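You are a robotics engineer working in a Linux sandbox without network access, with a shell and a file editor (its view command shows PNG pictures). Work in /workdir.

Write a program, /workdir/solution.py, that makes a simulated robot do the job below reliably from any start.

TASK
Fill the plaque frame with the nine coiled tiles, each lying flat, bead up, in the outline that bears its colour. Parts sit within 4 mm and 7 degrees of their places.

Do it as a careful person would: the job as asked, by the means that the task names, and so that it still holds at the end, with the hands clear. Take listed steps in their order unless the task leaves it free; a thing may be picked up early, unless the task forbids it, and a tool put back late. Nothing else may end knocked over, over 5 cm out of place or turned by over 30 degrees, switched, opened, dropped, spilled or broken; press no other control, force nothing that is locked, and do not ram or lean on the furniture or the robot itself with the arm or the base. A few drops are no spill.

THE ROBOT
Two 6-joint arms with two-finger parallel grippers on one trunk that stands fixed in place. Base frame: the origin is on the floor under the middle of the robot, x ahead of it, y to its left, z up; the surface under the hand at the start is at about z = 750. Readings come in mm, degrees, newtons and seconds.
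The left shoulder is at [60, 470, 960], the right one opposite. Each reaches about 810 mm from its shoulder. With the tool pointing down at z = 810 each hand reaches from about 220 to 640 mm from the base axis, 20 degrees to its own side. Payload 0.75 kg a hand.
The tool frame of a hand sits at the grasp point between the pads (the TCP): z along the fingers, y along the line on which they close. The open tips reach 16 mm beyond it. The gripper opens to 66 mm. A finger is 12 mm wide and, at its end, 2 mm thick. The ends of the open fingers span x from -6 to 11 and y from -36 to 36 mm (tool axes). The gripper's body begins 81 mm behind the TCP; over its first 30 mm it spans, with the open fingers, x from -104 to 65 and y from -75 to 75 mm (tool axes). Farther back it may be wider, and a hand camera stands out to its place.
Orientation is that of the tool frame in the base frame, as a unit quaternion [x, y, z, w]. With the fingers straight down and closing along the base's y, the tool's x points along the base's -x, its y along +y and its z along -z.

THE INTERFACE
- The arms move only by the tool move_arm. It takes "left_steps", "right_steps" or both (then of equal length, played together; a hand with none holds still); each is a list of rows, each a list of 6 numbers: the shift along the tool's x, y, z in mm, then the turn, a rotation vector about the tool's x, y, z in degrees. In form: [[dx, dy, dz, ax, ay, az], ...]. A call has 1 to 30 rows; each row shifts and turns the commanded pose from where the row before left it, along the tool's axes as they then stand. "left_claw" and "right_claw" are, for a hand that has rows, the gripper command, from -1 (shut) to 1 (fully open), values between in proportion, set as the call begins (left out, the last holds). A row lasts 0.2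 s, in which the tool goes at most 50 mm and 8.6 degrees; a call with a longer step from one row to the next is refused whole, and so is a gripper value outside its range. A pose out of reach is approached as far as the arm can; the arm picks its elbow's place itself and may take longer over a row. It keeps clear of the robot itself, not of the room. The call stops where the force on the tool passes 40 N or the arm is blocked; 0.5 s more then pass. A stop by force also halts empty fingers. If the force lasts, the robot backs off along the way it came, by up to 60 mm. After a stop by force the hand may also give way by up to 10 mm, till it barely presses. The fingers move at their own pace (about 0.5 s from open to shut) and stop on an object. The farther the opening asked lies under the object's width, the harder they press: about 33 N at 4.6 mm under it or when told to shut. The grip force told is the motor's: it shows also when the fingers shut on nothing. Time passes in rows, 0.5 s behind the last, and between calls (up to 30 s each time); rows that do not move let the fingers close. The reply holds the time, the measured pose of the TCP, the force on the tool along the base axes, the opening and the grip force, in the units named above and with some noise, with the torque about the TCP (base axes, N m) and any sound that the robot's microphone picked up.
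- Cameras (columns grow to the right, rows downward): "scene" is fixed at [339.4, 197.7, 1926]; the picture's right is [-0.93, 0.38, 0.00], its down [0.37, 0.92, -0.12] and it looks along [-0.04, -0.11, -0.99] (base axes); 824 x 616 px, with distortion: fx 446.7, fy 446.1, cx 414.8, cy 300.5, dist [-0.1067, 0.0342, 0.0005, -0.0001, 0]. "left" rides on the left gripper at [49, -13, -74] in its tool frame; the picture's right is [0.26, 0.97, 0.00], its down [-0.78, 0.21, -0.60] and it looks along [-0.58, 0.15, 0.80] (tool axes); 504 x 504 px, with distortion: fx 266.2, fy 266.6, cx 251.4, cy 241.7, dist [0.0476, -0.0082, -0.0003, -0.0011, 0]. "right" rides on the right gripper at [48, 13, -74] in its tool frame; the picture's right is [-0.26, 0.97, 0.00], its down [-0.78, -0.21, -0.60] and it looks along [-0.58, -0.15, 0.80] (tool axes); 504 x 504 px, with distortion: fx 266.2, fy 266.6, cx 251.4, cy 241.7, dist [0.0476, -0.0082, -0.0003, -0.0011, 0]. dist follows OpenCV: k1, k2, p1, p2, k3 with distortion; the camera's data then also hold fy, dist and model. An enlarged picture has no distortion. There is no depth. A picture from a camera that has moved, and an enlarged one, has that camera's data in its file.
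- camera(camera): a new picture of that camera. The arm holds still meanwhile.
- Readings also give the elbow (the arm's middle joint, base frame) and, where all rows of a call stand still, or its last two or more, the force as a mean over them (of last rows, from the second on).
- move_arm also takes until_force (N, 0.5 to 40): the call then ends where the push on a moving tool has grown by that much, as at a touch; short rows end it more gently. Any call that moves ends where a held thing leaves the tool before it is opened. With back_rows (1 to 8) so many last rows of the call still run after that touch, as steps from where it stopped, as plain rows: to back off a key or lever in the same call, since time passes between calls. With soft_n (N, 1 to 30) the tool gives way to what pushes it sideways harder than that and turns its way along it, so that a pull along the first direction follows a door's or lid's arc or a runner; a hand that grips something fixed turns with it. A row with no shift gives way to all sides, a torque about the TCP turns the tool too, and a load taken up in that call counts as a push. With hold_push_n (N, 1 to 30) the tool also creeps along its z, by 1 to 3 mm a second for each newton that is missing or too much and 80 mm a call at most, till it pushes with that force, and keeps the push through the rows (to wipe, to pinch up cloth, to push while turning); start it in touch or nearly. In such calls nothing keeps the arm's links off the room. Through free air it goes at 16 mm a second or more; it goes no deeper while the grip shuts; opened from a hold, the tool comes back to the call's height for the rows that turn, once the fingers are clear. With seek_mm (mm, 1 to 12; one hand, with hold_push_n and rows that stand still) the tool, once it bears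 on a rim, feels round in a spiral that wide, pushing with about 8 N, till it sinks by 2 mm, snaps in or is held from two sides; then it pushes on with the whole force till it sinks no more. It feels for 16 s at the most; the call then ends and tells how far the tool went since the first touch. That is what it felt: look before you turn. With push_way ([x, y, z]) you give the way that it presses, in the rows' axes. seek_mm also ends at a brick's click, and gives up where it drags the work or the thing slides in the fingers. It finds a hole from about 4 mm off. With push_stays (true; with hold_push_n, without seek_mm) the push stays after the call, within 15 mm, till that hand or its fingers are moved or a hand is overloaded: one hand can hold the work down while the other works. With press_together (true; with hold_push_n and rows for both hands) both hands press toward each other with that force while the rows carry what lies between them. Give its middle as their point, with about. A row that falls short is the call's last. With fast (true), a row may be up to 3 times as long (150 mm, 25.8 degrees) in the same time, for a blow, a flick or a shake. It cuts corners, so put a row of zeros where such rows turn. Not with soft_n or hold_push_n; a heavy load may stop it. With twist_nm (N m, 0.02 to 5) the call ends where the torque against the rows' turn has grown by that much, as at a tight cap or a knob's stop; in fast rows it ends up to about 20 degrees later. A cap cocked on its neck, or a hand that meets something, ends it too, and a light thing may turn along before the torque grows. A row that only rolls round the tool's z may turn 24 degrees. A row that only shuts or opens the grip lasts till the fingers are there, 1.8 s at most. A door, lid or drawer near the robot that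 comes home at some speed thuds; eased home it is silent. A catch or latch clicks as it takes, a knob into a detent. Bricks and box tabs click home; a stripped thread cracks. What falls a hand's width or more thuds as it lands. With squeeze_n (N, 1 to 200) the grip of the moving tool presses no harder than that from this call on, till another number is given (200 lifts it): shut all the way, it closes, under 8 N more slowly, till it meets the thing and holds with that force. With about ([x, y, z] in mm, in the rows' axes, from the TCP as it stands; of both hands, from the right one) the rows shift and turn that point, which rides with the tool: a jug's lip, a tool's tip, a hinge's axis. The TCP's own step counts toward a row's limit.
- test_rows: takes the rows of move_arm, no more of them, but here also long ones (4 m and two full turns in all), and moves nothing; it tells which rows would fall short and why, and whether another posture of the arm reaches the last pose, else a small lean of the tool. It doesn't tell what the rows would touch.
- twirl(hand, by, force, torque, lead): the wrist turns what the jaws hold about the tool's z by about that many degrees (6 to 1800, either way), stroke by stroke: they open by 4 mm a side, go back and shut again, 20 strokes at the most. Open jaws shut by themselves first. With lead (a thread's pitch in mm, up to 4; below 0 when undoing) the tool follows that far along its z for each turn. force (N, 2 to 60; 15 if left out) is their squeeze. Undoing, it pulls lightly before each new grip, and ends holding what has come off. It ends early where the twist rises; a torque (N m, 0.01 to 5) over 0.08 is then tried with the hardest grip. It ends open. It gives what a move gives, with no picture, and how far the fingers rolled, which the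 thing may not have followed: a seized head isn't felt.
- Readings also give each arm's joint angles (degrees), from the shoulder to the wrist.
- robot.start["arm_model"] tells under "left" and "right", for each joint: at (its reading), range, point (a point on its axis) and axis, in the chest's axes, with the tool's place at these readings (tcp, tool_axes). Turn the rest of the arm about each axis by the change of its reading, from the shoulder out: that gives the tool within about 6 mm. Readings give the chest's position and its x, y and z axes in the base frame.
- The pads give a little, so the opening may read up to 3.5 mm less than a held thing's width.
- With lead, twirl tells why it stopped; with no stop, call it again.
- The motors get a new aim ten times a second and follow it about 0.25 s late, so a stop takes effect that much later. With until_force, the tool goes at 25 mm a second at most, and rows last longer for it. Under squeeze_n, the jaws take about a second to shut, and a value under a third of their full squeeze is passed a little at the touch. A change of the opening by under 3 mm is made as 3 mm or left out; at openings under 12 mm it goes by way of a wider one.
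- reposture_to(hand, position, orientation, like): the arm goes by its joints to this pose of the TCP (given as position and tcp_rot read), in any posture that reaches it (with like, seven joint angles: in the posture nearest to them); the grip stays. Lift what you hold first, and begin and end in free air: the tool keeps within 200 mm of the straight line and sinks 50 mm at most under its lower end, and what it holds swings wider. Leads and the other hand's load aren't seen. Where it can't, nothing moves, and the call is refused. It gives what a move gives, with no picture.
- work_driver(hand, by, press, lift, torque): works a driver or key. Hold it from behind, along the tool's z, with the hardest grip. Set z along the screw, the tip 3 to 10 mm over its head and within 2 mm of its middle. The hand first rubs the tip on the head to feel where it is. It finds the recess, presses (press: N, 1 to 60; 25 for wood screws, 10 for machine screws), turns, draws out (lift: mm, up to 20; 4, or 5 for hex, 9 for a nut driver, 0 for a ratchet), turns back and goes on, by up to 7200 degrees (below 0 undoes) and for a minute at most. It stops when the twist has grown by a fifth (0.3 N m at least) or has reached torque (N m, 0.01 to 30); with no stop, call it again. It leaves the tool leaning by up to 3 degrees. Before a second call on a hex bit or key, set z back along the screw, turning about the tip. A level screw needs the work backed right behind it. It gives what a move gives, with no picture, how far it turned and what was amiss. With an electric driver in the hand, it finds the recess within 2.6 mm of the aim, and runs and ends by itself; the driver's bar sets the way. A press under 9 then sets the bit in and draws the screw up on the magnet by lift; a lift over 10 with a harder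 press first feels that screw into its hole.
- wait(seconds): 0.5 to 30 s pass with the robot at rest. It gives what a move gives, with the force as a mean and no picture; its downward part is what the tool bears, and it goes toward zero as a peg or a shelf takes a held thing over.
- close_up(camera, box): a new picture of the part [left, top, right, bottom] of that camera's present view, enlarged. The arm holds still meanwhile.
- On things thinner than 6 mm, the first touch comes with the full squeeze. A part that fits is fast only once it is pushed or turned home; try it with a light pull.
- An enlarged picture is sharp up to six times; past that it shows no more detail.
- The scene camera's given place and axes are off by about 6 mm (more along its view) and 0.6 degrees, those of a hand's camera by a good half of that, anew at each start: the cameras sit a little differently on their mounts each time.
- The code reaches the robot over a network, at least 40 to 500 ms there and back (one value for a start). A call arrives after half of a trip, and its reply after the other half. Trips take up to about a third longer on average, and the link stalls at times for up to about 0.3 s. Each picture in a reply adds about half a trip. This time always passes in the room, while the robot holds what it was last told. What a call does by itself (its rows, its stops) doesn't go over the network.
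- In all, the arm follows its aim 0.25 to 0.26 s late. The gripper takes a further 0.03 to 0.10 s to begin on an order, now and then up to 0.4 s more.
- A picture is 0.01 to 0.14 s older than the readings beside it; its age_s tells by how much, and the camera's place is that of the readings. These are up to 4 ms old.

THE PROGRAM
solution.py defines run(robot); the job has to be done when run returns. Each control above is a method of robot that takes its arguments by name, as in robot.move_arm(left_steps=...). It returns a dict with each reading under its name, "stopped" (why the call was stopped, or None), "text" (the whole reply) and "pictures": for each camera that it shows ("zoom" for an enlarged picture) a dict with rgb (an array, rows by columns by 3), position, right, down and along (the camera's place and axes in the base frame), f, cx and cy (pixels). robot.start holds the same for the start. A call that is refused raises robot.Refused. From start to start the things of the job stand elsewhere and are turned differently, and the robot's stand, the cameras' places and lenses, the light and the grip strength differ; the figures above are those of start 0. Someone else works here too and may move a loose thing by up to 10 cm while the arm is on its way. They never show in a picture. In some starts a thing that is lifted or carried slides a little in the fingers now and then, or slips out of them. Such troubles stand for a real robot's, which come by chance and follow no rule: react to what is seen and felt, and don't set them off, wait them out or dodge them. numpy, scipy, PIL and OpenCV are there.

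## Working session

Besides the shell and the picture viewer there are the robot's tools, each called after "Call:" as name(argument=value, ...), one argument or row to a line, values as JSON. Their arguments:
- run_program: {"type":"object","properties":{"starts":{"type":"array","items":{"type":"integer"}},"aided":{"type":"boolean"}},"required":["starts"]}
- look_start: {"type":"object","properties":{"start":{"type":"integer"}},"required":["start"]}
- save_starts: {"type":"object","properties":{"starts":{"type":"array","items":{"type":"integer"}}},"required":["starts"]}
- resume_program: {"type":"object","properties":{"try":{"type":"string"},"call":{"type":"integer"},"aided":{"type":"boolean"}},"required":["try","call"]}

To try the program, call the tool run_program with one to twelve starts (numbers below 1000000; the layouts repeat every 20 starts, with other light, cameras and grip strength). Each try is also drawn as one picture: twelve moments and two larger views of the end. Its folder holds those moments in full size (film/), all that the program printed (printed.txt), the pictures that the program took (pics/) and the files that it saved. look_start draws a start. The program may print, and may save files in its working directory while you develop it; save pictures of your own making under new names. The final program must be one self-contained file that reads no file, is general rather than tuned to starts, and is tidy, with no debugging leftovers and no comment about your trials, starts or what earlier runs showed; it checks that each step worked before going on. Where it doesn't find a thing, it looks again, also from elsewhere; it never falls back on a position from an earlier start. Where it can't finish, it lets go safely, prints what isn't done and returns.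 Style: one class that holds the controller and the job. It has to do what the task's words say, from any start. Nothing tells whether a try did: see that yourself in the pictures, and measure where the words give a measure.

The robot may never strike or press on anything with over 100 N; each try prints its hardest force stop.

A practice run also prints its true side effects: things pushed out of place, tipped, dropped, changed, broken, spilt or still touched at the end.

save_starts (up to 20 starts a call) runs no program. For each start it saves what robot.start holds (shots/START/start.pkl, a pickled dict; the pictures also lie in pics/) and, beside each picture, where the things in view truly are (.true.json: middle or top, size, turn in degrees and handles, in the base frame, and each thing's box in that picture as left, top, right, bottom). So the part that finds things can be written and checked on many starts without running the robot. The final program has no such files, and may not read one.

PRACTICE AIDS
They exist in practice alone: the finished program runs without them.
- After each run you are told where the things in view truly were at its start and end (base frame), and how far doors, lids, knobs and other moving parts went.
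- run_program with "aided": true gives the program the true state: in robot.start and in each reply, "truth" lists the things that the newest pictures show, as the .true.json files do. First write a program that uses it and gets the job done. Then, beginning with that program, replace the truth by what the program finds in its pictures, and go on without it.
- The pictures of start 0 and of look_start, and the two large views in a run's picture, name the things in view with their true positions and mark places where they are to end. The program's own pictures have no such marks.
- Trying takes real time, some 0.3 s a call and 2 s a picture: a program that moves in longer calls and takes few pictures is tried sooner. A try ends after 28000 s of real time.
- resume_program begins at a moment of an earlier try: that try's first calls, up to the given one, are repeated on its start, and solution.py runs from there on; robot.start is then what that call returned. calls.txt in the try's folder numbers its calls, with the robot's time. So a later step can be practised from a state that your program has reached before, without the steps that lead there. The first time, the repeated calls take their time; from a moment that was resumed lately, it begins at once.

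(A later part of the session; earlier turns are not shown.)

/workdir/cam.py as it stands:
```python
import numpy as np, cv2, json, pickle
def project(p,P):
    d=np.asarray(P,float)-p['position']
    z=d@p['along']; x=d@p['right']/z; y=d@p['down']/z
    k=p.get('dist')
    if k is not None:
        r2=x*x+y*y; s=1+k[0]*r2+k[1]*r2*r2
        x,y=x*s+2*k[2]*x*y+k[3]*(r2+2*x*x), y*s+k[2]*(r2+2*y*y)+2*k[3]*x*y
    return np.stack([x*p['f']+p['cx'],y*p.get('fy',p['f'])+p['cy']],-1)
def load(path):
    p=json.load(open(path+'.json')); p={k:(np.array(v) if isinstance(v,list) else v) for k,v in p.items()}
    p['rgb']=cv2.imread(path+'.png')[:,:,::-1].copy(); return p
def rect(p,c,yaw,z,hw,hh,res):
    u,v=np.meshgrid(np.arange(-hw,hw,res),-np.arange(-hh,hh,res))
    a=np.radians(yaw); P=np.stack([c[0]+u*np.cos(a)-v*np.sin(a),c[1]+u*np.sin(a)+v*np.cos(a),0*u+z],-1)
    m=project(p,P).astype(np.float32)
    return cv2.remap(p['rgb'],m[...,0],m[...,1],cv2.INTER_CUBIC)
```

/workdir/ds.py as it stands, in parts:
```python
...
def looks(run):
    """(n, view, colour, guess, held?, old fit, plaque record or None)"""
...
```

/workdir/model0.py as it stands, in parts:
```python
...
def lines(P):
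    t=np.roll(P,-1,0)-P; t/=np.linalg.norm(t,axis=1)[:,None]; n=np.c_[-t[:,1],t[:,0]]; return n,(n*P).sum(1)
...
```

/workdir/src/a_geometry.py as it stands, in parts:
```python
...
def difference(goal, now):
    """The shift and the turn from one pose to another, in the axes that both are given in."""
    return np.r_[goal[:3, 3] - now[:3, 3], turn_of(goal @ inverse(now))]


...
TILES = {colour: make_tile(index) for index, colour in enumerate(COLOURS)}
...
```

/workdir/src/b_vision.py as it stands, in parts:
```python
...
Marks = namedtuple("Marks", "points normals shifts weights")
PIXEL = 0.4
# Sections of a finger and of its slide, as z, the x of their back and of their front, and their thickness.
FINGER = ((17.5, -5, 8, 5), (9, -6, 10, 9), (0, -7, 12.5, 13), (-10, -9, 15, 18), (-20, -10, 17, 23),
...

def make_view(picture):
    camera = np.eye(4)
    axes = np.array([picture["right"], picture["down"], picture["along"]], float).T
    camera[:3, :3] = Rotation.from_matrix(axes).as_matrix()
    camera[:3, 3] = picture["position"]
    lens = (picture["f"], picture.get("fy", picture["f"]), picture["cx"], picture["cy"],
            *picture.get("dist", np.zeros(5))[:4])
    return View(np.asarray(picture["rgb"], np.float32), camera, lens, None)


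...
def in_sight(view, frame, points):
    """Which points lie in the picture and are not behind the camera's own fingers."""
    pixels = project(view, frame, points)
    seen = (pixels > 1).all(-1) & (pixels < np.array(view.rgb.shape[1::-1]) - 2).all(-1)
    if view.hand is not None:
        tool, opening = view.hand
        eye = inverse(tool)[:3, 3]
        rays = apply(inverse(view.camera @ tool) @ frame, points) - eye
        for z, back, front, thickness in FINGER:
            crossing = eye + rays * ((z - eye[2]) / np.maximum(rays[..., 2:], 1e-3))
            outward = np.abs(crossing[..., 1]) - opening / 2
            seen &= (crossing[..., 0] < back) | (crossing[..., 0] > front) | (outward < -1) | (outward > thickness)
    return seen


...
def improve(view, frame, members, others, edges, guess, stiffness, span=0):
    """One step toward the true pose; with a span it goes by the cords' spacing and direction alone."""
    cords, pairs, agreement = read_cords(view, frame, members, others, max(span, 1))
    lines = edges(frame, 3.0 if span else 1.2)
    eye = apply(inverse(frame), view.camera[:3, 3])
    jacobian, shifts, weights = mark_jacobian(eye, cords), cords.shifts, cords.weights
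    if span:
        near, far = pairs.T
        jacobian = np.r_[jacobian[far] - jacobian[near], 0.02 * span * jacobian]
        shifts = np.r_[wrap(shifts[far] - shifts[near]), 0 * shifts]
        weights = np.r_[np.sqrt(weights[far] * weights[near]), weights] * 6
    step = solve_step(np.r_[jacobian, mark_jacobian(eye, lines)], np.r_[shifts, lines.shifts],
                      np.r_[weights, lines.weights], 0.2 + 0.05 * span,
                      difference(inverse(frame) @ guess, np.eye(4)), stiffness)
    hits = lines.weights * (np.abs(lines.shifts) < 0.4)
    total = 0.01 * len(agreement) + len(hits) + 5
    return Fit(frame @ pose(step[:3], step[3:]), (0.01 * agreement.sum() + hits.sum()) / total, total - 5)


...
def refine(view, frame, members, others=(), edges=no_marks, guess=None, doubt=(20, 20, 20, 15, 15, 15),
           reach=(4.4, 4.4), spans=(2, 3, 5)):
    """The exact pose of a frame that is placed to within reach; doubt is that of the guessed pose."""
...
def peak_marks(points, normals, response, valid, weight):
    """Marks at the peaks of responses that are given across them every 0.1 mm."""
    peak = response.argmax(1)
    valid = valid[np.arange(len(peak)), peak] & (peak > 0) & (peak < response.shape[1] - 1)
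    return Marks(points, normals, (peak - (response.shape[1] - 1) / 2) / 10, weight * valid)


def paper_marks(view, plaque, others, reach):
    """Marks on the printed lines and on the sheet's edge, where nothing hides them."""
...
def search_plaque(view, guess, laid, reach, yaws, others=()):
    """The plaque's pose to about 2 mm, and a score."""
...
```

```bash
cd /workdir && sed -n 1,330p src/d_job.py
```

```text
# ---------------------------------------------------------------- the job

TRAVEL_Z = 862.0
SLANT = np.array([0.16, 0.25, 1.0])   # outward, around and up: on this line no joint has to turn back
CREEP = 0.4                           # so far the arm goes on around its foot when it leaves that line
WIDE = 38.0                           # the opening with which the fingers pass the bead
LOOSE = (20, 20, 6, 8, 8, 15)         # doubts about a pose: that of a tile on the table,
FLAT = (20, 20, 0.2, 0.1, 0.1, 15)    # and that of a thing known to lie flat
GOOD_FIT = 0.6
RELAY_COST = 6.0
SHIFT_ONLY = np.array([1, 1, 1, 0, 0, 0])
MOST_STEPS, MOST_TRIES, MOST_SEARCHES, MOST_AUDITS = 120, 12, 3, 6


class Setback(Exception):
    """A step has failed, and the robot has to look again."""


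class PlaqueFiller:
    """Finds the plaque and the tiles, and sets the tiles in one by one under the hand cameras' eyes."""

    def __init__(self, robot):
        self.robot = robot
        self.troubles = (Setback, robot.Refused)
        self.arms = [make_arm(name, robot.start) for name in ("left", "right")]
        self.scene = make_view(robot.start["pictures"]["scene"])
        self.scene_shift = np.eye(4)
        self.plaque = self.rim_look = self.dot_hues = None
        self.places = {}              # the tiles whose poses are known
        self.laid = {}                # those of them that lie flat in the plaque, in its axes
        self.ground = []              # points that are known to lie on the table
        self.tries = dict.fromkeys(COLOURS, 0)
        self.dodges = dict.fromkeys(COLOURS, np.zeros(2))
        self.searches = self.audits = 0
        self.needs_survey, self.needs_audit = True, False
        self.note(robot.start)

    def run(self):
        for _ in range(MOST_STEPS):
            try:
                if not self.advance():
                    break
            except self.troubles as trouble:
                print(f"Setback: {trouble}.")
                self.recover()
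        with suppress(*self.troubles):
            self.park()
        if self.plaque is None:
            print("The plaque was not found.")
        left_over = self.unfinished()
        print(f"Not in place: {', '.join(left_over)}." if left_over else "All nine tiles lie in their outlines.")

    def advance(self):
        """Takes stock and does what is to be done next; tells whether there was anything."""
        for arm in self.arms:
            if arm.held:
                raise Setback(f"the {arm.name} hand still holds the {arm.held[0]} tile")
            if not arm.is_calibrated:
                self.calibrate(arm)
        self.check()
        wanted = self.wanted()
        if wanted:
            self.tries[wanted[0]] += 1
            self.needs_audit = True
            self.bring(wanted[0])
        elif len(self.places) < len(TILES) and self.searches < MOST_SEARCHES:
            self.searches += 1
            self.needs_survey = True
            self.scout()
        elif self.needs_audit and self.audits < MOST_AUDITS:
            self.audits += 1
            self.audit()
        else:
            return False
        return True

    def unfinished(self):
        """The tiles that are not well within the tolerance; the margin shrinks as the tries run out."""
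        def in_place(colour):
            miss = difference(self.laid[colour], home_of(TILES[colour]))
            return max(np.hypot(*miss[:2]), abs(miss[5]) / 1.6) < 2.4 + 0.9 * self.tries[colour] / MOST_TRIES

        return [colour for colour in COLOURS if colour not in self.laid or not in_place(colour)]

    def astray(self):
        """The tiles that lie on the plaque but not flat in it, as (tile, pose in its axes)."""
        held = [arm.held[0] for arm in self.arms if arm.held]
        return [(TILES[colour], inverse(self.plaque) @ place) for colour, place in self.places.items()
                if colour not in (*self.laid, *held) and not off_plaque(self.plaque, place[:3, 3], 25)]

    def wanted(self):
        """The tiles to move: first what is amiss on the plaque, then the corners, the sides and the middle."""
        def rank(colour):
            place = self.places[colour]
            return (off_plaque(self.plaque, place[:3, 3], 25), colour in self.laid,
                    -np.count_nonzero(walls_at(TILES[colour])), distance(place, self.plaque))

        wanted = sorted((colour for colour in self.unfinished()
                         if colour in self.places and self.tries[colour] < MOST_TRIES), key=rank)
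        if wanted:
            tile = TILES[wanted[0]]
            others = {colour: place for colour, place in self.laid.items() if colour != tile.colour}
            if gaps_around(tile, roomiest_entry(tile, others), others).min() < 0.3:
                nearest = min(others, key=lambda colour: gap(tile, home_of(tile), TILES[colour], others[colour]))
                if self.tries[nearest] < MOST_TRIES / 2:
                    wanted.insert(0, nearest)
        return wanted

    # ------------------------------------------------------------ moving

    def note(self, reply):
        for arm in self.arms:
            angles = np.array(reply[f"{arm.name}_joint angles"])[JOINTS]
            arm.joints = solve_joints(arm.chain, read_pose(reply, arm.name), angles)
            arm.tool, arm.opening = true_tool(arm), reply[f"{arm.name}_grip_width"]

    def follow(self, arm, poses, opening=None):
        """Commands the arm through poses in the terms of its readings."""
        grip = {} if opening is None else {f"{arm.name}_claw": 2 * opening / FULL_OPENING - 1}
        for first in range(0, len(poses), 30):
            part = poses[first:first + 30]
            reply = self.robot.move_arm(**{f"{arm.name}_steps": rows_through([arm.command, *part])}, **grip)
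            self.note(reply)
            arm.command = part[-1]
            stopped = reply["stopped"] or ("short" in reply["text"] and "out of reach")
            if stopped:
                arm.command = read_pose(reply, arm.name)
            if arm.held and arm.opening < 6:
                colour, arm.held = arm.held[0], None
                self.forget(colour)
                raise Setback(f"the {colour} tile slipped out of the fingers")
            if stopped:
                raise Setback(f"the {arm.name} arm was stopped ({stopped})")

    def synchronize(self, arm):
        """Gives the arm a known commanded pose, since the rows only tell changes of it."""
        goal = raised(forward(arm.chain, arm.joints)[0], 10)
        with suppress(self.robot.Refused):
            self.note(self.robot.reposture_to(
                hand=arm.name, position=goal[:3, 3].tolist(), like=np.insert(arm.joints, 2, 0).tolist(),
                orientation=Rotation.from_matrix(goal[:3, :3]).as_quat().tolist()))
            arm.command = goal

    def go(self, arm, *goals, opening=None):
        poses = [arm.command]
        for goal in goals:
            poses += route(arm.chain, poses[-1], command_for(arm, goal))
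        self.follow(arm, poses[1:], opening)

    def shift(self, arm, change):
        self.follow(arm, route(arm.chain, arm.command, moved(arm.command, change)))

    def grip(self, arm, opening):
        self.follow(arm, [arm.command] * 3, opening)

    def lift(self, arm, z=TRAVEL_Z - 8):
        """Rises straight to a height: the first rows take up the friction of the joints that turn back."""
        reach = np.linalg.norm((arm.tool[:3, 3] - arm.chain.points[1])[:2])
        joints, slack = solve_joints(arm.chain, arm.command, arm.joints), np.array([0, reach / 260, 0.6, 0, -0.5, 0])
        poses = [forward(arm.chain, joints - share * slack)[0] for share in (0.5, 1)]
        self.follow(arm, poses + route(arm.chain, poses[-1], raised(poses[-1], max(z - arm.tool[2, 3], 0)), step=12))

    def slanted(self, arm, goal, height):
        """The pose at a height above the goal on the slant that leads down to it."""
        return pose(apply(flat_pose(0, 0, 0, bearing(arm.chain, goal[:3, 3])), height * SLANT)) @ goal

    def travel(self, arm, goal, height, opening=None):
        """Goes over everything on the boards, and down the slant to a height above the goal."""
        over = self.slanted(arm, goal, max(TRAVEL_Z - goal[2, 3], height + 25))
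        self.go(arm, over, self.slanted(arm, goal, height), opening=opening)
        arm.lag = np.clip(solve_joints(arm.chain, arm.command, arm.joints) - arm.joints, -2.5, 2.5)

    def miss(self, arm, goal, height):
        """The shift and the turn that bring a tile in the hand from where it is to a height over its goal."""
        tile = arm.held[1] if arm.held else pose(GRIP_POINT)
        return difference(self.slanted(arm, goal, height) @ tile, arm.tool @ tile)

    def is_near(self, arm, goal, height, length, angle):
        miss = self.miss(arm, goal, height)
        return np.hypot(*miss[:2]) < length and np.linalg.norm(miss[3:]) < angle

    def steer(self, arm, goal, height, turn=False):
        """One step down the slant that makes up for where the arm has got to."""
        change = difference(self.slanted(arm, goal, height), arm.tool)
        if not turn or np.linalg.norm(change[3:]) < 0.45:
            change = self.miss(arm, goal, height) * SHIFT_ONLY
        self.shift(arm, change)

    def touch_down(self, arm, goal):
        """Lowers the held tile straight toward the goal; gives how far above it something bears the tile."""
        change = self.miss(arm, goal, 0)
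        change[:3] += apply(flat_pose(0, 0, 0, bearing(arm.chain, goal[:3, 3])), (0, CREEP, 0))
        self.follow(arm, [moved(arm.command, change * (1, 1, share, 0, 0, 0)) for share in (0.1, 0.4, 0.7, 1)])
        press = -self.miss(arm, goal, 0)[2]
        if press > 4.5:
            self.shift(arm, np.array([0, 0, min(press - 2, 12), 0, 0, 0]))
        return press

    def slide(self, arm, frame, way, walls):
        """Moves the hand along a frame's x and y, never back from a wall. It swings about the wrist to keep its height."""
        start = arm.tool[:3, 3]
        for _ in range(4):
            left = way - (arm.tool[:3, 3] - start) @ frame[:3, :2]
            left[(np.abs(left) < 0.6) | (left * walls < 0)] = 0
            if left.any():
                turn = np.cross(arm.tool[:3, 2], frame[:3, :2] @ left)
                self.shift(arm, np.r_[np.cross(turn, arm.tool[:3, 2]), np.degrees(turn / arm.wrist)])

    def rest(self, arm, y=520, yaw=0):
        self.go(arm, flat_pose(self.plaque[0, 3] if arm.held else 330, y * arm.side, 900, yaw) @ DOWN)

    def is_parked(self, arm):
        return arm.tool[0, 3] < 200 and arm.tool[2, 3] > 1000 and abs(arm.tool[1, 3]) > 700

    def park(self):
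        """Swings both arms away from the table."""
        for arm in self.arms:
            if not self.is_parked(arm):
                self.go(arm, flat_pose(360, 470 * arm.side, 1050, 0) @ DOWN,
                        flat_pose(110, 765 * arm.side, 1050, 80 * arm.side) @ DOWN)

    def unpark(self, arm):
        if self.is_parked(arm):
            self.go(arm, flat_pose(360, 470 * arm.side, 1000, 0) @ DOWN)

    def recover(self):
        """Gets the hands empty and out of the way."""
        for arm in self.arms:
            for attempt in range(5):
                with suppress(*self.troubles):
                    self.retreat(arm, choosy=attempt < 2)
                    break

    def retreat(self, arm, choosy):
        if arm.held and not choosy and (arm.tool @ arm.held[1])[2, 3] < FLOOR_Z + RIM + 4:
            self.let_go(arm, arm.tool @ arm.held[1])
        if not arm.held and arm.opening < WIDE - 5:
            self.grip(arm, WIDE)
        if arm.tool[2, 3] < TRAVEL_Z - 25:
            self.lift(arm)
        if not self.is_parked(arm):
            self.synchronize(arm)
            self.rest(arm)
        if arm.held:
            self.set_down(arm, self.spot_aside(arm) if choosy else levelled(self.places[arm.held[0]], BOARD_Z))

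    # ------------------------------------------------------------ looking from afar

    def scene_view(self, picture):
        view = make_view(picture)
        return view._replace(camera=self.scene_shift @ view.camera)

    def overview(self):
        self.scene = self.scene_view(self.robot.camera(camera="scene")["pictures"]["scene"])
        return self.scene

    def zoom(self, centre, radius, arm=None):
        """An enlarged picture of the table around the origin of a pose, by the scene camera or by an arm's."""
        whole = self.look(arm) if arm else self.scene
        size = np.array(whole.rgb.shape[1::-1])
        ring = project(whole, pose(centre[:3, 3]), [(radius, 0, 0), (0, radius, 0), (-radius, 0, 0), (0, -radius, 0)])
        half = size * np.clip(np.linalg.norm(ring - ring.mean(0), axis=1).max() / size[1], 1 / 12, 1 / 2)
        middle = np.clip(ring.mean(0), half, size - half)
        box = np.r_[middle - half, middle + half].round().astype(int).tolist()
        picture = self.robot.close_up(camera=arm.name if arm else "scene", box=box)["pictures"]["zoom"]
        return hand_view(arm, picture) if arm else self.scene_view(picture)

    def check(self):
        """Measures the plaque and the tiles in it, and looks for whatever has got lost."""
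        if self.plaque is not None and self.inspect():
            self.park()
            for name in self.inspect():
                self.forget(name)
        if self.needs_survey:
            self.survey()

    def forget(self, colour):
        self.places.pop(colour, None)
        self.laid.pop(colour, None)
        self.needs_survey = True

    def survey(self):
        """Looks from above for whatever is not found yet, with the arms out of the way."""
        self.park()
        if self.plaque is None:
            self.find_plaque(bright_rectangles(self.overview(), 5))
        for radius in (190, 135) if self.plaque is not None else ():
            spacing = 1.25 * radius
            lattice = [flat_pose(x, y, BOARD_Z, 0) for x in np.arange(170 + spacing / 2, 640, spacing)
                       for y in np.arange(-540 + spacing / 2, 860, spacing)]
            lattice.sort(key=lambda place: abs(place[0, 3] - self.plaque[0, 3]) + distance(place, self.plaque) / 4)
            for centre in lattice:
                self.find_tiles(centre, radius)
        self.needs_survey = False

    def scout(self):
        """Looks over the table with the hand cameras for what the scene camera has not found."""
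        rectangles = []
        for arm in self.arms:
            self.unpark(arm)
            for y in (620, 450, 280, 110) if arm.side > 0 else (-400, -230, -60):
                if len(self.places) < len(TILES):
                    self.go(arm, flat_pose(290, y, 1000, 0) @ DOWN)
                if self.plaque is None:
                    rectangles += bright_rectangles(self.look(arm), 1)
                for x in (290, 450) if self.plaque is not None else ():
                    self.find_tiles(flat_pose(x, y, BOARD_Z, 0), 135, arm)
            self.park()
        self.find_plaque(rectangles)

    def find_plaque(self, guesses):
        for guess in guesses:
            view = self.zoom(guess, 150)
            yaws = [half + yaw for half in (0, 180) for yaw in range(-10, 11, 2)]
            place = search_plaque(view, guess, [], 30, yaws)[0]
            for _ in range(2):
                fit = refine(view, place, [], edges=lambda frame, reach: paper_marks(view, frame, [], reach),
                             doubt=(20, 20, 15, 0.2, 0.2, 15))
                place = fit.pose
            if fit.score > 0.4:
                self.scene_shift = pose((0, 0, FLOOR_Z - place[2, 3]))
                self.plaque = levelled(place, FLOOR_Z)
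                self.ground += list(apply(place, at_height(OUTSIDE * ((1, 1), (1, -1), (-1, 1), (-1, -1)), 0.0)))
                self.rim_look = rim_profiles(view, place, 0)[2]
                dots = grid(3, 3, 0.0, 1.0).reshape(-1, 3)
                self.dot_hues = {colour: hue_at(view, place @ home_of(tile), dots) for colour, tile in TILES.items()}
                return

    def find_tiles(self, centre, radius, arm=None):
```

```bash
cd /workdir && sed -n 330,640p src/d_job.py
```

```text
    def find_tiles(self, centre, radius, arm=None):
        if len(self.places) < len(TILES):
            view = self.zoom(centre, radius, arm)
            for matches in spot_tiles(view, centre[:2, 3], radius):
                self.identify(view, matches)

    def identify(self, view, matches):
        """Takes a patch of cord for the tile whose shape and colour it has, if there is one."""
        def likeness(colour, fit):
            hue = hue_at(view, fit.pose, cord_points(TILES[colour])[0])
            return fit.score - 0.15 * np.linalg.norm(hue - self.dot_hues[colour])

        likeliest = sorted(TILES, key=lambda colour: -likeness(colour, matches[colour]))[:4]
        if any(distance(matches[likeliest[0]].pose, place) < 20 for place in self.places.values()):
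            return
        found = []
        for colour in (colour for colour in likeliest if colour not in self.laid):
            for half in (0, 180):
                fit = fit_tile(view, TILES[colour], matches[colour].pose @ flat_pose(0, 0, 0, half), 8, 8, doubt=LOOSE)
                if fit.score > 0.7 and fit.support > 80:
                    found.append((likeness(colour, fit), colour, fit))
            if any(fit.score > 0.8 for *_, fit in found):
                break
        if found:
            _, colour, fit = max(found, key=lambda item: item[0])
            self.places[colour] = fit.pose
            self.ground.append(fit.pose[:3, 3])

    def inspect(self):
        """Measures the plaque and the tiles in it from above; gives the names of what does not show."""
        guess, laid = self.plaque, [(TILES[colour], local) for colour, local in self.laid.items()]

        def edges(frame, width):
            cover = [(tile, frame @ local) for tile, local in laid + self.astray()]
            return join_marks([paper_marks(view, frame, cover, width), rim_marks(view, frame, self.rim_look, width)])

        for far in (False, True):
            if far:
                guess = search_plaque(self.zoom(guess, 220), guess, laid, 120, range(-45, 46, 3))[0]
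            view = self.zoom(guess, 135)
            fit = refine(view, search_plaque(view, guess, laid, 12, range(-4, 5))[0], [], edges=edges, doubt=FLAT)
            if fit.score > 0.4:
                break
        else:
            return ["plaque"]
        self.plaque, unseen = levelled(fit.pose, FLOOR_Z), []
        for tile, local in laid:
            found = fit_tile(view, tile, self.plaque @ local, 5, 4, doubt=FLAT)
            if found.score > 0.5:
                self.places[tile.colour] = found.pose
                self.laid[tile.colour] = levelled(inverse(self.plaque) @ found.pose, 0)
            else:
                unseen.append(tile.colour)
        return unseen

    # ------------------------------------------------------------ looking from close by

    def calibrate(self, arm):
        """Learns where the camera sits on the hand from where it sees the fingertips against several backgrounds."""
        self.synchronize(arm)
        views = []
        for y in (520, 400, 280):
            for yaw in (60, 20, -20, -60):
                self.rest(arm, y, yaw * arm.side)
                views.append(self.look(arm))
            shift, score = find_fingertips(views)
            if score > 0.55:
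                break
        arm.eye, arm.is_calibrated = pose(-shift) @ arm.eye, True
        self.rest(arm)

    def look(self, arm):
        return hand_view(arm, self.robot.camera(camera=arm.name)["pictures"][arm.name])

    def see_tile(self, view, colour, guess, reach):
        """The pose of a tile that lies under the open hand."""
        for start, turn in ((guess, 12), (levelled(guess, guess[2, 3]), 32)):
            fit = fit_tile(view, TILES[colour], start, reach, turn)
            if fit.score > GOOD_FIT and fit.support > 40:
                return fit.pose
        self.forget(colour)
        raise Setback(f"the {colour} tile is not where it was")

    def see_held(self, arm, view):
        """Brings up to date how the tile sits in the fingers; it has tipped there only if that shows clearly."""
        (colour, local), tool = arm.held, tool_in(view)
        view, tile = view._replace(camera=inverse(squash(view)) @ view.camera), TILES[colour]
        fit = fit_held(view, tile, tool @ local, 0.3)
        if fit.score < 0.76:
            guess = fit.pose
            if fit.score < 0.5:
                guess = fit_tile(view, tile, tool @ local, 8, 36, doubt=(5, 3, 3, 8, 8, 30)).pose
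            tipped = fit_held(view, tile, guess, 8)
            fit = tipped if tipped.score > fit.score + 0.06 else fit
        if fit.score < 0.52:
            raise Setback(f"the {colour} tile does not sit in the fingers as it should")
        arm.held = colour, inverse(tool) @ fit.pose

    def see_plaque(self, view, covers, guess, reach):
        """The plaque's pose, by its printed lines and the tiles in it; covers are tiles over it, as (tile, pose)."""
        laid = [(TILES[colour], local) for colour, local in self.laid.items()]
        covers = covers + [(tile, guess @ local) for tile, local in self.astray()]

        def edges(frame, width):
            return paper_marks(view, frame, covers + [(tile, frame @ local) for tile, local in laid], width)

        place = search_plaque(view, guess, laid, reach, range(-6, 7, 2), covers)[0] if reach else guess
        fit = refine(view, place, laid, covers, edges, guess,
                     (20, 20, 6, 3, 3, 10) if reach else (1, 1, 1, 0.5, 0.5, 0.5))
        if fit.score < 0.5 or fit.support < 15:
            raise Setback("the plaque is not where it was")
        return fit.pose

    def see_both(self, arm, plaque, reach):
        """Looks at the held tile and the plaque under it; gives the plaque's pose."""
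        view = self.look(arm)
        self.see_held(arm, view)
        colour, local = arm.held
        return self.see_plaque(view, [(TILES[colour], squash(view) @ tool_in(view) @ local)], plaque, reach)

    def audit(self):
        """Looks at the plaque aslant, between the open fingers, for tiles that do not lie flat."""
        arm = self.arms[0]
        self.unpark(arm)
        self.go(arm, flat_pose(*self.plaque[:2, 3] + (0, 165), 960, -90) @ DOWN, opening=FULL_OPENING)
        view = self.zoom(self.plaque, 135, arm)
        plaque = self.see_plaque(view, [], self.plaque, 40)
        for colour, local in list(self.laid.items()):
            others = [(TILES[other], plaque @ spot) for other, spot in self.laid.items() if other != colour]
            fit = fit_tile(view, TILES[colour], plaque @ local, 3, 4, others, doubt=(5, 5, 3, 8, 8, 8))
            local = inverse(plaque) @ fit.pose
            if fit.score > GOOD_FIT and fit.support > 40 and not lies_flat(local):
                print(f"The {colour} tile does not lie flat.")
                self.places[colour] = self.plaque @ local
                del self.laid[colour]
        self.needs_audit = False
        self.rest(arm)

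    # ------------------------------------------------------------ planning

    def reachable(self, arm, tools):
        poses = [arm.command]
        for tool in tools:
            over = raised(tool, TRAVEL_Z - tool[2, 3])
            for goal in (over, tool, over):
                poses += route(arm.chain, poses[-1], command_for(arm, goal), step=300, turn=70)
        return "short" not in self.robot.test_rows(**{f"{arm.name}_steps": rows_through(poses[:31])})["text"]

    def options(self, colour):
        """Ways to move a tile on, the best first, as (cost, arm, grasp, spot); with no spot it goes to its outline."""
        tile = TILES[colour]
        takes = [strain(arm, self.places[colour] @ GRASPS) for arm in self.arms]
        seats = [2.5 * strain(arm, self.plaque @ home_of(tile) @ GRASPS) + blindness(tile) for arm in self.arms]
        options = [(cost, arm, grasp, None) for arm, take, seat in zip(self.arms, takes, seats)
                   for cost, grasp in zip(take + seat, GRASPS)]
        if min(option[0] for option in options) > RELAY_COST:
            for spot, roughness in self.relay_spots(colour):
                stops = [strain(arm, spot @ GRASPS) for arm in self.arms]
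                onward = min((stop + seat).min() for stop, seat in zip(stops, seats))
                for arm, take, stop in zip(self.arms, takes, stops):
                    best = (take + stop).argmin()
                    options.append((take[best] + stop[best] + onward + roughness + RELAY_COST, arm, GRASPS[best], spot))
        return sorted((option for option in options if option[0] < np.inf), key=lambda option: option[0])

    def relay_spots(self, colour):
        """Free places for a tile that both hands reach, as (pose, roughness)."""
        others = [place for other, place in self.places.items() if other != colour]
        points, roughness = clear_spots(self.overview(), self.plaque, others, self.ground)
        stretch = np.max([np.linalg.norm((points - arm.chain.points[1])[:, :2], axis=1) for arm in self.arms], 0)
        best = np.argsort(roughness + beyond(stretch, 530, 22))[:8]
        return [(flat_pose(*points[index], yaw), roughness[index]) for index in best for yaw in range(0, 360, 20)]

    def spot_aside(self, arm):
        """Where to lay the held tile down: where it was taken, unless that is on the plaque or awkward."""
        self.inspect()
        colour, local = arm.held
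        origin = levelled(self.places[colour], BOARD_Z)
        spots = [(origin, -5 if off_plaque(self.plaque, origin[:3, 3], 40) else np.inf), *self.relay_spots(colour)]
        costs = strain(arm, np.array([spot @ inverse(local) for spot, _ in spots])) + [cost for _, cost in spots]
        return spots[costs.argmin()][0]

    def plan(self, colour):
        for _, arm, grasp, spot in self.options(colour)[:25]:
            goal = self.plaque @ home_of(TILES[colour]) if spot is None else spot
            if self.reachable(arm, [self.places[colour] @ grasp, goal @ grasp]):
                return arm, grasp, spot
        raise Setback(f"no hand can bring the {colour} tile to its outline")

    # ------------------------------------------------------------ handling tiles

    def bring(self, colour):
        arm, grasp, spot = self.plan(colour)
        self.unpark(arm)
        self.pick(arm, colour, grasp)
        if spot is None:
            self.seat(arm)
        else:
            self.set_down(arm, spot)

    def pick(self, arm, colour, grasp):
        """Takes a tile by its bead and lifts it."""
        known = place = self.places[colour]
        for attempt in range(8):
            self.travel(arm, place @ grasp, 45, WIDE)
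            place = learn_errors(arm, self.see_tile(self.look(arm), colour, place, 40), known, (3, 3, 5, 4, 4, 1.5))
            if distance(place, known) > 20:
                self.places[colour] = place
                self.laid.pop(colour, None)
                raise Setback(f"the {colour} tile has moved")
            if not self.is_near(arm, place @ grasp, 45, 8, 6):
                continue
            self.steer(arm, place @ grasp, 30, turn=True)
            self.steer(arm, place @ grasp, 17)
            place = self.see_tile(self.look(arm), colour, place, 6)
            self.steer(arm, place @ grasp, 8)
            self.steer(arm, place @ grasp, 0)
            local = inverse(arm.tool) @ place
            if (np.abs(apply(local, BEAD) - GRIP_POINT) < np.array([2.5, 3.5, 2.5]) * (1 + attempt / 12)).all():
                break
            self.lift(arm)
        else:
            raise Setback(f"the fingers did not get to the {colour} bead")
        self.laid.pop(colour, None)
        self.grip(arm, 0)
        if not 8 < arm.opening < 19:
            self.forget(colour)
            raise Setback(f"the fingers did not close on the {colour} bead")
        local[1, 3] -= apply(local, BEAD)[1]
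        arm.held = colour, local
        self.lift(arm)

    def seat(self, arm):
        """Lowers the held tile into its outline and slides it up to its walls, which leaves most room for the next."""
        colour, tile = arm.held[0], TILES[arm.held[0]]
        plaque, goal = self.align(arm, moved(roomiest_entry(tile, self.laid), np.r_[self.dodges[colour], 0, 0, 0, 0]))
        self.touch_down(arm, raised(goal, 1))
        view = self.look(arm)
        self.see_held(arm, view)
        landed = inverse(plaque) @ tool_in(view) @ arm.held[1]
        if outline(tile, landed)[:, 2].max() < RIM - 1:
            walls = walls_at(tile)
            way = np.where(walls, walls * wall_gaps(tile, landed), tile.home - landed[:2, 3])
            self.slide(arm, plaque, way + walls, walls)
            landed = pose((*way, 0)) @ landed
        self.let_go(arm, self.plaque @ landed)
        self.confirm(arm, colour, plaque, landed)

    def align(self, arm, aim):
        """Brings the held tile just over the rim, above a pose in the plaque; gives the plaque's pose and the tool's goal."""
        def goal(height=RIM):
            return raised(plaque @ aim @ inverse(arm.held[1]), height)

        plaque = self.plaque
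        for attempt in range(12):
            self.travel(arm, goal(), 35)
            plaque = self.see_both(arm, plaque, 35)
            if attempt == 0:
                plaque = learn_errors(arm, plaque, self.plaque, (2, 2, 1.5, 0.5, 0.5, 0.7))
            if not self.is_near(arm, goal(), 35, 4 + attempt, 3 + attempt / 2):
                continue
            self.steer(arm, goal(), 22, turn=True)
            self.steer(arm, goal(), 11)
            plaque = self.see_both(arm, plaque, 0)
            self.steer(arm, goal(), 6)
            self.steer(arm, goal(), 1.5)
            miss = self.miss(arm, goal(), 1.5)
            if max(np.hypot(*miss[:2]), abs(miss[5])) < 1.2 + 0.1 * attempt:
                return plaque, goal(0)
            self.lift(arm, goal(45)[2, 3])
        raise Setback(f"the {arm.held[0]} tile does not come over its outline")

    def confirm(self, arm, colour, plaque, landed):
        """Makes sure that a tile lies flat on the plaque's floor; if not, it is next aimed away from its high side."""
        local = inverse(plaque) @ self.see_tile(self.look(arm), colour, plaque @ levelled(landed, 1.5), 8)
        self.places[colour] = self.plaque @ local
        if not lies_flat(local):
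            self.dodges[colour] = 0.5 * self.dodges[colour] + unit(local[:2, 2])
            raise Setback(f"the {colour} tile does not lie flat")
        self.laid[colour] = levelled(local, 0)
        self.rest(arm)

    def set_down(self, arm, spot):
        """Lays the held tile on the table or on a board, and sees where it has come to lie."""
        colour, local = arm.held
        goal = spot @ inverse(local)
        self.travel(arm, goal, 35)
        self.steer(arm, goal, 20, turn=True)
        self.steer(arm, goal, 9)
        if not any(self.touch_down(arm, raised(goal, -depth)) > 2.5 for depth in (1, 6, 11, 16, 21)):
            raise Setback(f"nothing bears the {colour} tile")
        place = arm.tool @ local
        self.let_go(arm, levelled(place, place[2, 3]))
        self.rest(arm)
        fit = fit_tile(self.zoom(spot, 0), TILES[colour], self.places[colour], 25, 20, doubt=LOOSE)
        self.places[colour] = fit.pose
        if fit.score < 0.5:
            self.forget(colour)

    def let_go(self, arm, place):
        self.places[arm.held[0]], arm.held = place, None
        self.grip(arm, WIDE)
        self.lift(arm)


def run(robot):
    PlaqueFiller(robot).run()
```

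```bash
cd /workdir && cat t43.py; echo ------; cat t44.py; echo -----; cat ds.py; echo -----; cat lib.py; echo ----; cat t36.py; ls runs | tail -25
```

```text
from ds import *
import sys
ims=[]
for run,N in (('022_start30',99),('022_start37',80),('022_start34',85)):
    for n,view,r in looks(run):
        if n==N and r[0]=='plaque':
            P=r[6][0]; cov=[(TILES[c],l) for c,l in r[4]]; laid=[(TILES[c],l) for c,l in r[2]]
            im=view.rgb.astype(np.uint8)[:,:,::-1].copy()
            m=paper_marks(view,P,cov+[(t,P@l) for t,l in laid],1.2)
            for p,w,s in zip(project(view,P,m.points),m.weights,m.shifts): cv2.circle(im,tuple(np.rint(p).astype(int).tolist()),2,(0,255,0) if w>0 and abs(s)<.4 else (0,0,255),-1)
            ims.append(im); break
        if n>N: break
cv2.imwrite('v1.png',np.hstack(ims))
------
from ds import *
ims=[]
for run,N in (('022_start30',99),('022_start37',75),('022_start27',300)):
    for n,view,r in looks(run):
        if n>=N and (run!='022_start27' or r[0]=='plaque'):
            im=view.rgb.astype(np.uint8)[:,:,::-1].copy(); g=grid(1.1,1.1,1.0,0.004)*300
            s=in_sight(view,view.camera,g); e=cv2.morphologyEx(s.astype(np.uint8),cv2.MORPH_GRADIENT,np.ones((2,2)))>0
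            for p in project(view,view.camera,g[e]): cv2.circle(im,tuple(np.rint(p).astype(int).tolist()),0,(0,255,255),-1)
            ims.append(im); break
cv2.imwrite('v1.png',np.hstack(ims))
-----
from lib import *
import cam,re
def looks(run):
    """(n, view, colour, guess, held?, old fit, plaque record or None)"""
    REC=pickle.load(open(f'runs/{run}/rec.pkl','rb'))
    fs=sorted([f for f in glob.glob(f'runs/{run}/pics/*.png') if re.search('_(left|right)',f) and '/000_' not in f],key=lambda f:int(f.split('/')[-1].split('_')[0]))
    ns=sorted({r[1][0] for r in REC if r[0] in('tile','held','plaque') and r[1][3] is not None})
    assert len(ns)<=len(fs),(len(ns),len(fs))
    F=dict(zip(ns,fs[4*open(f'runs/{run}/debug.txt').read().count('  tips'):]))
    for r in REC:
        if r[0] in('tile','held','plaque') and r[1][3] is not None:
            n,camera,lens,hand=r[1]; yield n,View(cam.load(F[n][:-4])['rgb'].astype(np.float32),camera,lens,hand),r
-----
import glob,pickle,json,time
exec(''.join(open(f).read() for f in sorted(glob.glob('/workdir/src/[a-y]_*.py'))))
np.set_printoptions(precision=2,suppress=True,linewidth=200)
TRUTH=['brown','yellow','green','blue','red','white','beige','purple','pink']
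def truth(s):
    th=json.load(open(f'/workdir/shots/{s%20}/pics/000_scene.true.json'))['things']; out={}
    for c,t in zip(TRUTH,[t for t in th if t['name']=='coiled tile']):
        k=TILES[c].corners; out[c]=(flat_pose(*t['centre'][:2],t['centre'][2]-12,t['yaw'])@pose((*-(k.max(0)+k.min(0))/2,0)),t['tilt'])
    t=[t for t in th if t['name']=='plaque frame'][0]; out['plaque']=(flat_pose(*t['centre'][:2],FLOOR_Z,t['yaw']),0)
    return out
def quat_pose(r,h):
    T=np.eye(4); T[:3,:3]=Rotation.from_quat(r[h+'_tcp_rot']).as_matrix(); T[:3,3]=r[h+'_position']; return T
def draw(view,items,k=1):
    im=cv2.resize(view.rgb.astype(np.uint8)[:,:,::-1],None,fx=k,fy=k,interpolation=cv2.INTER_CUBIC).copy()
    for tile,T in items:
        a=np.linspace(0,6.283,20)
        for P in (at_height(tile.corners,CORD_Z),at_height(tile.corners,0.),np.c_[4.8*np.cos(a),4.8*np.sin(a),0*a+HEIGHT]):
            u=(project(view,T,P)+.5)*k-.5
            cv2.polylines(im,[np.rint(u*16).astype(np.int32)],True,(255,255,0),1,cv2.LINE_AA,4)
    return im
----
from lib import *
import sys
class R:
    Refused=RuntimeError
for s in range(int(sys.argv[1]),int(sys.argv[2])):
    r=R(); r.start=pickle.load(open(f'shots/{s}/start.pkl','rb')); job=PlaqueFiller(r); T=truth(s); job.overview=lambda:job.scene
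    job.plaque=T['plaque'][0]; job.places={c:T[c][0] for c in COLOURS}
    job.ground=[p[:3,3] for p in job.places.values()]+list(apply(job.plaque,at_height(OUTSIDE*((1,1),(1,-1),(-1,1),(-1,-1)),0.)))
    o=f'{s} {job.plaque[:2,3].astype(int)}'
    for _ in range(9):
        c=job.wanted()[0]
        o+=' '+c[:2]
        for leg in range(3):
            ops=job.options(c)
            if not ops: o+=' NONE'; break
            cost,arm,g,spot=ops[0]; st=to_stance(arm.chain,(job.plaque@home_of(TILES[c]) if spot is None else spot)@g)
            if spot is None: o+=f':{arm.name[0]}{cost:.0f}/{np.hypot(*(st[:2]-arm.chain.points[1][:2])):.0f}' if cost>5 else ':'+arm.name[0]; break
            o+=f':{arm.name[0]}{cost:.0f}({spot[0,3]:.0f},{spot[1,3]:.0f})'; job.places[c]=spot
        job.places[c]=job.plaque@home_of(TILES[c]); job.laid[c]=home_of(TILES[c])
    print(o)
019_start4
019_start7
019_start9
020_start1
020_start18
020_start4
020_start9
021_start20
021_start22
021_start25
021_start26
021_start28
021_start31
021_start32
021_start33
022_start21
022_start23
022_start24
022_start27
022_start29
022_start30
022_start34
022_start35
022_start36
022_start37
```

```bash
cd /workdir && cp -r src src_v4 && python3 - <<'E'
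import re
p='src/b_vision.py'; s=open(p).read()
a=s.index('# Sections of a finger'); b=s.index('def make_view')
s=s[:a]+'''NOWHERE = 1e6                         # the shift of a mark that is not found
# Sections of a finger and of its slide, as z, the x of their front, and their thickness.
FINGER = ((17.5, 8, 5), (9, 10, 9), (0, 12.5, 13), (-10, 15, 18), (-20, 17, 23), (-30, 19, 28), (-40, 21, 200))


'''+s[b:]
s=s.replace("for z, back, front, thickness in FINGER:","for z, front, thickness in FINGER:")
s=s.replace("seen &= (crossing[..., 0] < back) | (crossing[..., 0] > front) | (outward < -1) | (outward > thickness)","seen &= (crossing[..., 0] > front) | (outward < -2) | (outward > thickness)")
s=s.replace("""    return Marks(points, normals, (peak - (response.shape[1] - 1) / 2) / 10, weight * valid)
""","""    shifts = np.where(valid, (peak - (response.shape[1] - 1) / 2) / 10, NOWHERE)
    return Marks(points, normals, shifts, np.full(len(peak), weight))
""")
s=s.replace("total = 0.01 * len(agreement) + len(hits) + 5","total = 0.01 * len(agreement) + lines.weights.sum() + 5")
open(p,'w').write(s)
E
cat > t45.py <<'E'
from ds import *
import sys
def see_plaque(view,laid,covers,guess,reach):
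    def edges(frame,width): return paper_marks(view,frame,covers+[(t,frame@l) for t,l in laid],width)
    place=search_plaque(view,guess,laid,reach,range(-6,7,2),covers)[0] if reach else guess
    return refine(view,place,laid,covers,edges,guess,(20,20,6,3,3,10) if reach else (1,1,1,.5,.5,.5))
for run in sys.argv[1:]:
    out=[]
    for n,view,r in looks(run):
        if r[0]=='plaque' and len(r[5])>1:
            old=r[6]; cov=[(TILES[c],l) for c,l in r[4]]; laid=[(TILES[c],l) for c,l in r[2]]
            guess,doubt=r[5][:2]
            if np.abs(view.rgb.shape[0]-504)>1 or view.lens[0]>400: continue
            f=see_plaque(view,laid,cov,guess,35 if doubt[0]>5 else 0)
            d=difference(f.pose,old[0])
            print(run,n,len(laid),'far' if doubt[0]>5 else 'near','old %.2f/%.0f new %.2f/%.0f'%(old[1],old[2],f.score,f.support),d if np.abs(d).max()>.3 else '')
E
python3 t44.py; python3 t45.py 022_start30 022_start37 2>&1 | cut -c1-140
```

```text
022_start30 59 0 far old 0.72/126 new 0.88/111 
022_start30 61 0 far old 0.74/139 new 0.91/128 
022_start30 64 0 near old 0.67/68 new 0.82/76 [ 0.09 -0.2  -0.05 -0.34 -0.05 -0.15]
022_start30 69 0 far old 0.75/135 new 0.92/126 
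022_start30 72 0 near old 0.69/70 new 0.84/77 [ 0.07 -0.17 -0.05 -0.41 -0.08 -0.19]
022_start30 99 1 far old 0.38/36 new 0.88/36 [ 0.02 -0.43 -0.73 -0.34  0.12 -0.01]
022_start30 129 1 far old 0.44/47 new 0.92/56 [ 0.02 -0.51 -1.11 -0.35 -0.09 -0.02]
022_start30 159 1 far old 0.45/47 new 0.92/56 [ 0.02 -0.48 -1.17 -0.38 -0.19 -0.01]
022_start30 189 1 far old 0.45/49 new 0.92/55 [ 0.03 -0.56 -1.28 -0.43 -0.11 -0.01]
022_start30 219 1 far old 0.46/42 new 0.92/54 [ 0.02 -0.6  -1.4  -0.47 -0.24 -0.01]
022_start30 248 1 far old 0.44/49 new 0.92/54 [ 0.03 -0.55 -1.38 -0.44 -0.24 -0.02]
022_start30 277 1 far old 0.46/41 new 0.92/54 [ 0.03 -0.66 -1.52 -0.54 -0.3  -0.  ]
022_start30 306 1 far old 0.43/45 new 0.92/54 [ 0.02 -0.58 -1.4  -0.48 -0.18 -0.02]
022_start30 335 1 far old 0.43/42 new 0.91/53 [ 0.02  0.75 -0.35 -1.67 -0.71  0.01]
022_start30 364 1 far old 0.44/46 new 0.91/53 [ 0.01 -0.66 -1.62 -0.51 -0.3   0.  ]
022_start30 393 1 far old 0.45/50 new 0.92/59 [-0.02 -0.78 -1.61 -0.53 -0.14  0.  ]
022_start30 422 1 far old 0.45/50 new 0.92/58 [ 0.05 -0.82 -1.8  -0.6  -0.08 -0.01]
022_start30 452 1 far old 0.82/47 new 0.93/68 [ 0.02  0.02  0.15 -0.2  -0.32  0.02]
022_start30 454 1 far old 0.81/58 new 0.94/79 
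022_start30 457 1 near old 0.76/33 new 0.90/51 [ 0.02 -0.06  0.33 -0.1   0.17  0.03]
022_start30 482 2 far old 0.24/17 new 0.63/15 
022_start30 515 2 far old 0.25/17 new 0.62/15 [0.32 0.23 0.09 0.03 0.02 0.23]
022_start30 548 2 far old 0.27/19 new 0.67/18 
022_start30 581 2 far old 0.27/19 new 0.68/18 
022_start30 614 2 far old 0.29/21 new 0.72/20 
022_start30 647 2 far old 0.26/18 new 0.68/18 [ 0.04 -0.1   0.32  0.08  0.09 -0.01]
022_start30 680 2 far old 0.38/32 new 0.77/24 
022_start30 713 2 far old 0.39/32 new 0.77/24 [-0.08  0.02  0.52 -0.29  0.05 -0.02]
022_start30 746 2 far old 0.34/37 new 0.76/27 
022_start30 779 2 far old 0.39/33 new 0.78/25 
022_start30 812 2 far old 0.37/34 new 0.77/26 
022_start30 845 2 far old 0.35/29 new 0.76/23 [-0.18  0.01  0.31 -0.21 -0.56 -0.03]
022_start30 886 2 far old 0.63/88 new 0.86/76 
022_start30 889 2 near old 0.50/45 new 0.82/49 
022_start30 922 3 far old 0.81/171 new 0.85/182 [-0.15 -0.05 -0.33  0.06  0.26  0.06]
022_start30 925 3 near old 0.80/122 new 0.83/129 
022_start30 976 4 far old 0.84/205 new 0.83/257 [ 0.18  0.07 -0.35  0.32 -1.11 -0.07]
022_start30 979 4 near old 0.82/149 new 0.80/182 [ 0.16  0.11 -0.27  0.01 -0.38 -0.12]
022_start30 1023 5 far old 0.68/185 new 0.72/216 
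022_start30 1026 5 near old 0.73/149 new 0.76/184 
022_start30 1051 6 far old 0.81/194 new 0.88/243 
022_start30 1053 6 far old 0.80/212 new 0.87/250 
022_start30 1056 6 near old 0.79/208 new 0.85/239 
022_start37 51 0 far old 0.75/141 new 0.88/133 [-0.31 -0.11  0.72 -0.37  0.24 -0.13]
022_start37 54 0 near old 0.73/93 new 0.85/101 [-0.19 -0.24  0.39 -0.57  0.17 -0.35]
022_start37 80 1 far old 0.41/40 new 0.87/40 [-0.1  -0.52 -0.49 -0.41  0.67  0.  ]
022_start37 108 1 far old 0.41/41 new 0.86/40 [-0.06 -0.36 -0.44 -0.23  0.23  0.01]
022_start37 136 1 far old 0.11/2 new 0.81/21 [ 0.19  1.6   1.62 -1.16 -0.23 -0.05]
022_start37 164 1 far old 0.28/12 new 0.72/27 [ 0.18  1.51  1.14 -1.28 -0.34 -0.07]
022_start37 192 1 far old 0.20/5 new 0.81/22 [ 0.18  1.55  1.44 -1.18 -0.42  0.02]
022_start37 220 1 far old 0.20/5 new 0.81/22 [ 0.19  1.67  1.59 -1.16 -0.17  0.08]
022_start37 248 1 far old 0.22/6 new 0.80/23 [ 0.19  1.77  1.33 -1.21 -0.38 -0.1 ]
022_start37 276 1 far old 0.28/11 new 0.81/24 [ 0.18  2.13  1.55 -1.05 -0.46  0.06]
022_start37 318 1 far old 0.20/5 new 0.80/22 [ 0.08  0.43  0.95 -0.75 -0.24 -0.04]
022_start37 360 1 far old 0.27/10 new 0.83/24 [ 0.11  1.35  0.99 -0.55 -0.45  0.03]
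022_start37 403 1 far old 0.27/10 new 0.79/23 [ 0.08  0.99 -1.72 -0.75 -0.3  -0.07]
022_start37 436 1 far old 0.07/1 new 0.81/21 [ 0.12  3.25 -0.86  0.6   0.22  0.12]
022_start37 472 1 far old 0.86/121 new 0.91/163 
022_start37 475 1 near old 0.84/91 new 0.89/133 
022_start37 537 2 far old 0.69/85 new 0.78/106 
022_start37 540 2 near old 0.72/63 new 0.81/78 
022_start37 565 3 far old 0.79/157 new 0.85/165 [-0.09 -0.11 -0.49  0.27 -0.29 -0.01]
022_start37 567 3 far old 0.81/153 new 0.85/165 [-0.   -0.02 -0.55  0.37 -0.19  0.04]
022_start37 570 3 near old 0.82/118 new 0.81/146 [ 0.47  0.17 -0.25  0.13 -0.14  0.38]
022_start37 627 4 far old 0.82/142 new 0.86/218 [-0.31  0.15 -0.66  0.58 -0.22 -0.32]
022_start37 629 4 far old 0.83/155 new 0.87/218 
022_start37 632 4 near old 0.78/106 new 0.86/172 
022_start37 688 5 far old 0.84/244 new 0.84/325 
022_start37 691 5 near old 0.84/181 new 0.85/220 
022_start37 737 6 far old 0.83/269 new 0.84/317 
022_start37 740 6 near old 0.85/174 new 0.84/229 
022_start37 772 7 far old 0.82/401 new 0.81/513 
022_start37 775 7 near old 0.80/369 new 0.78/469 
```

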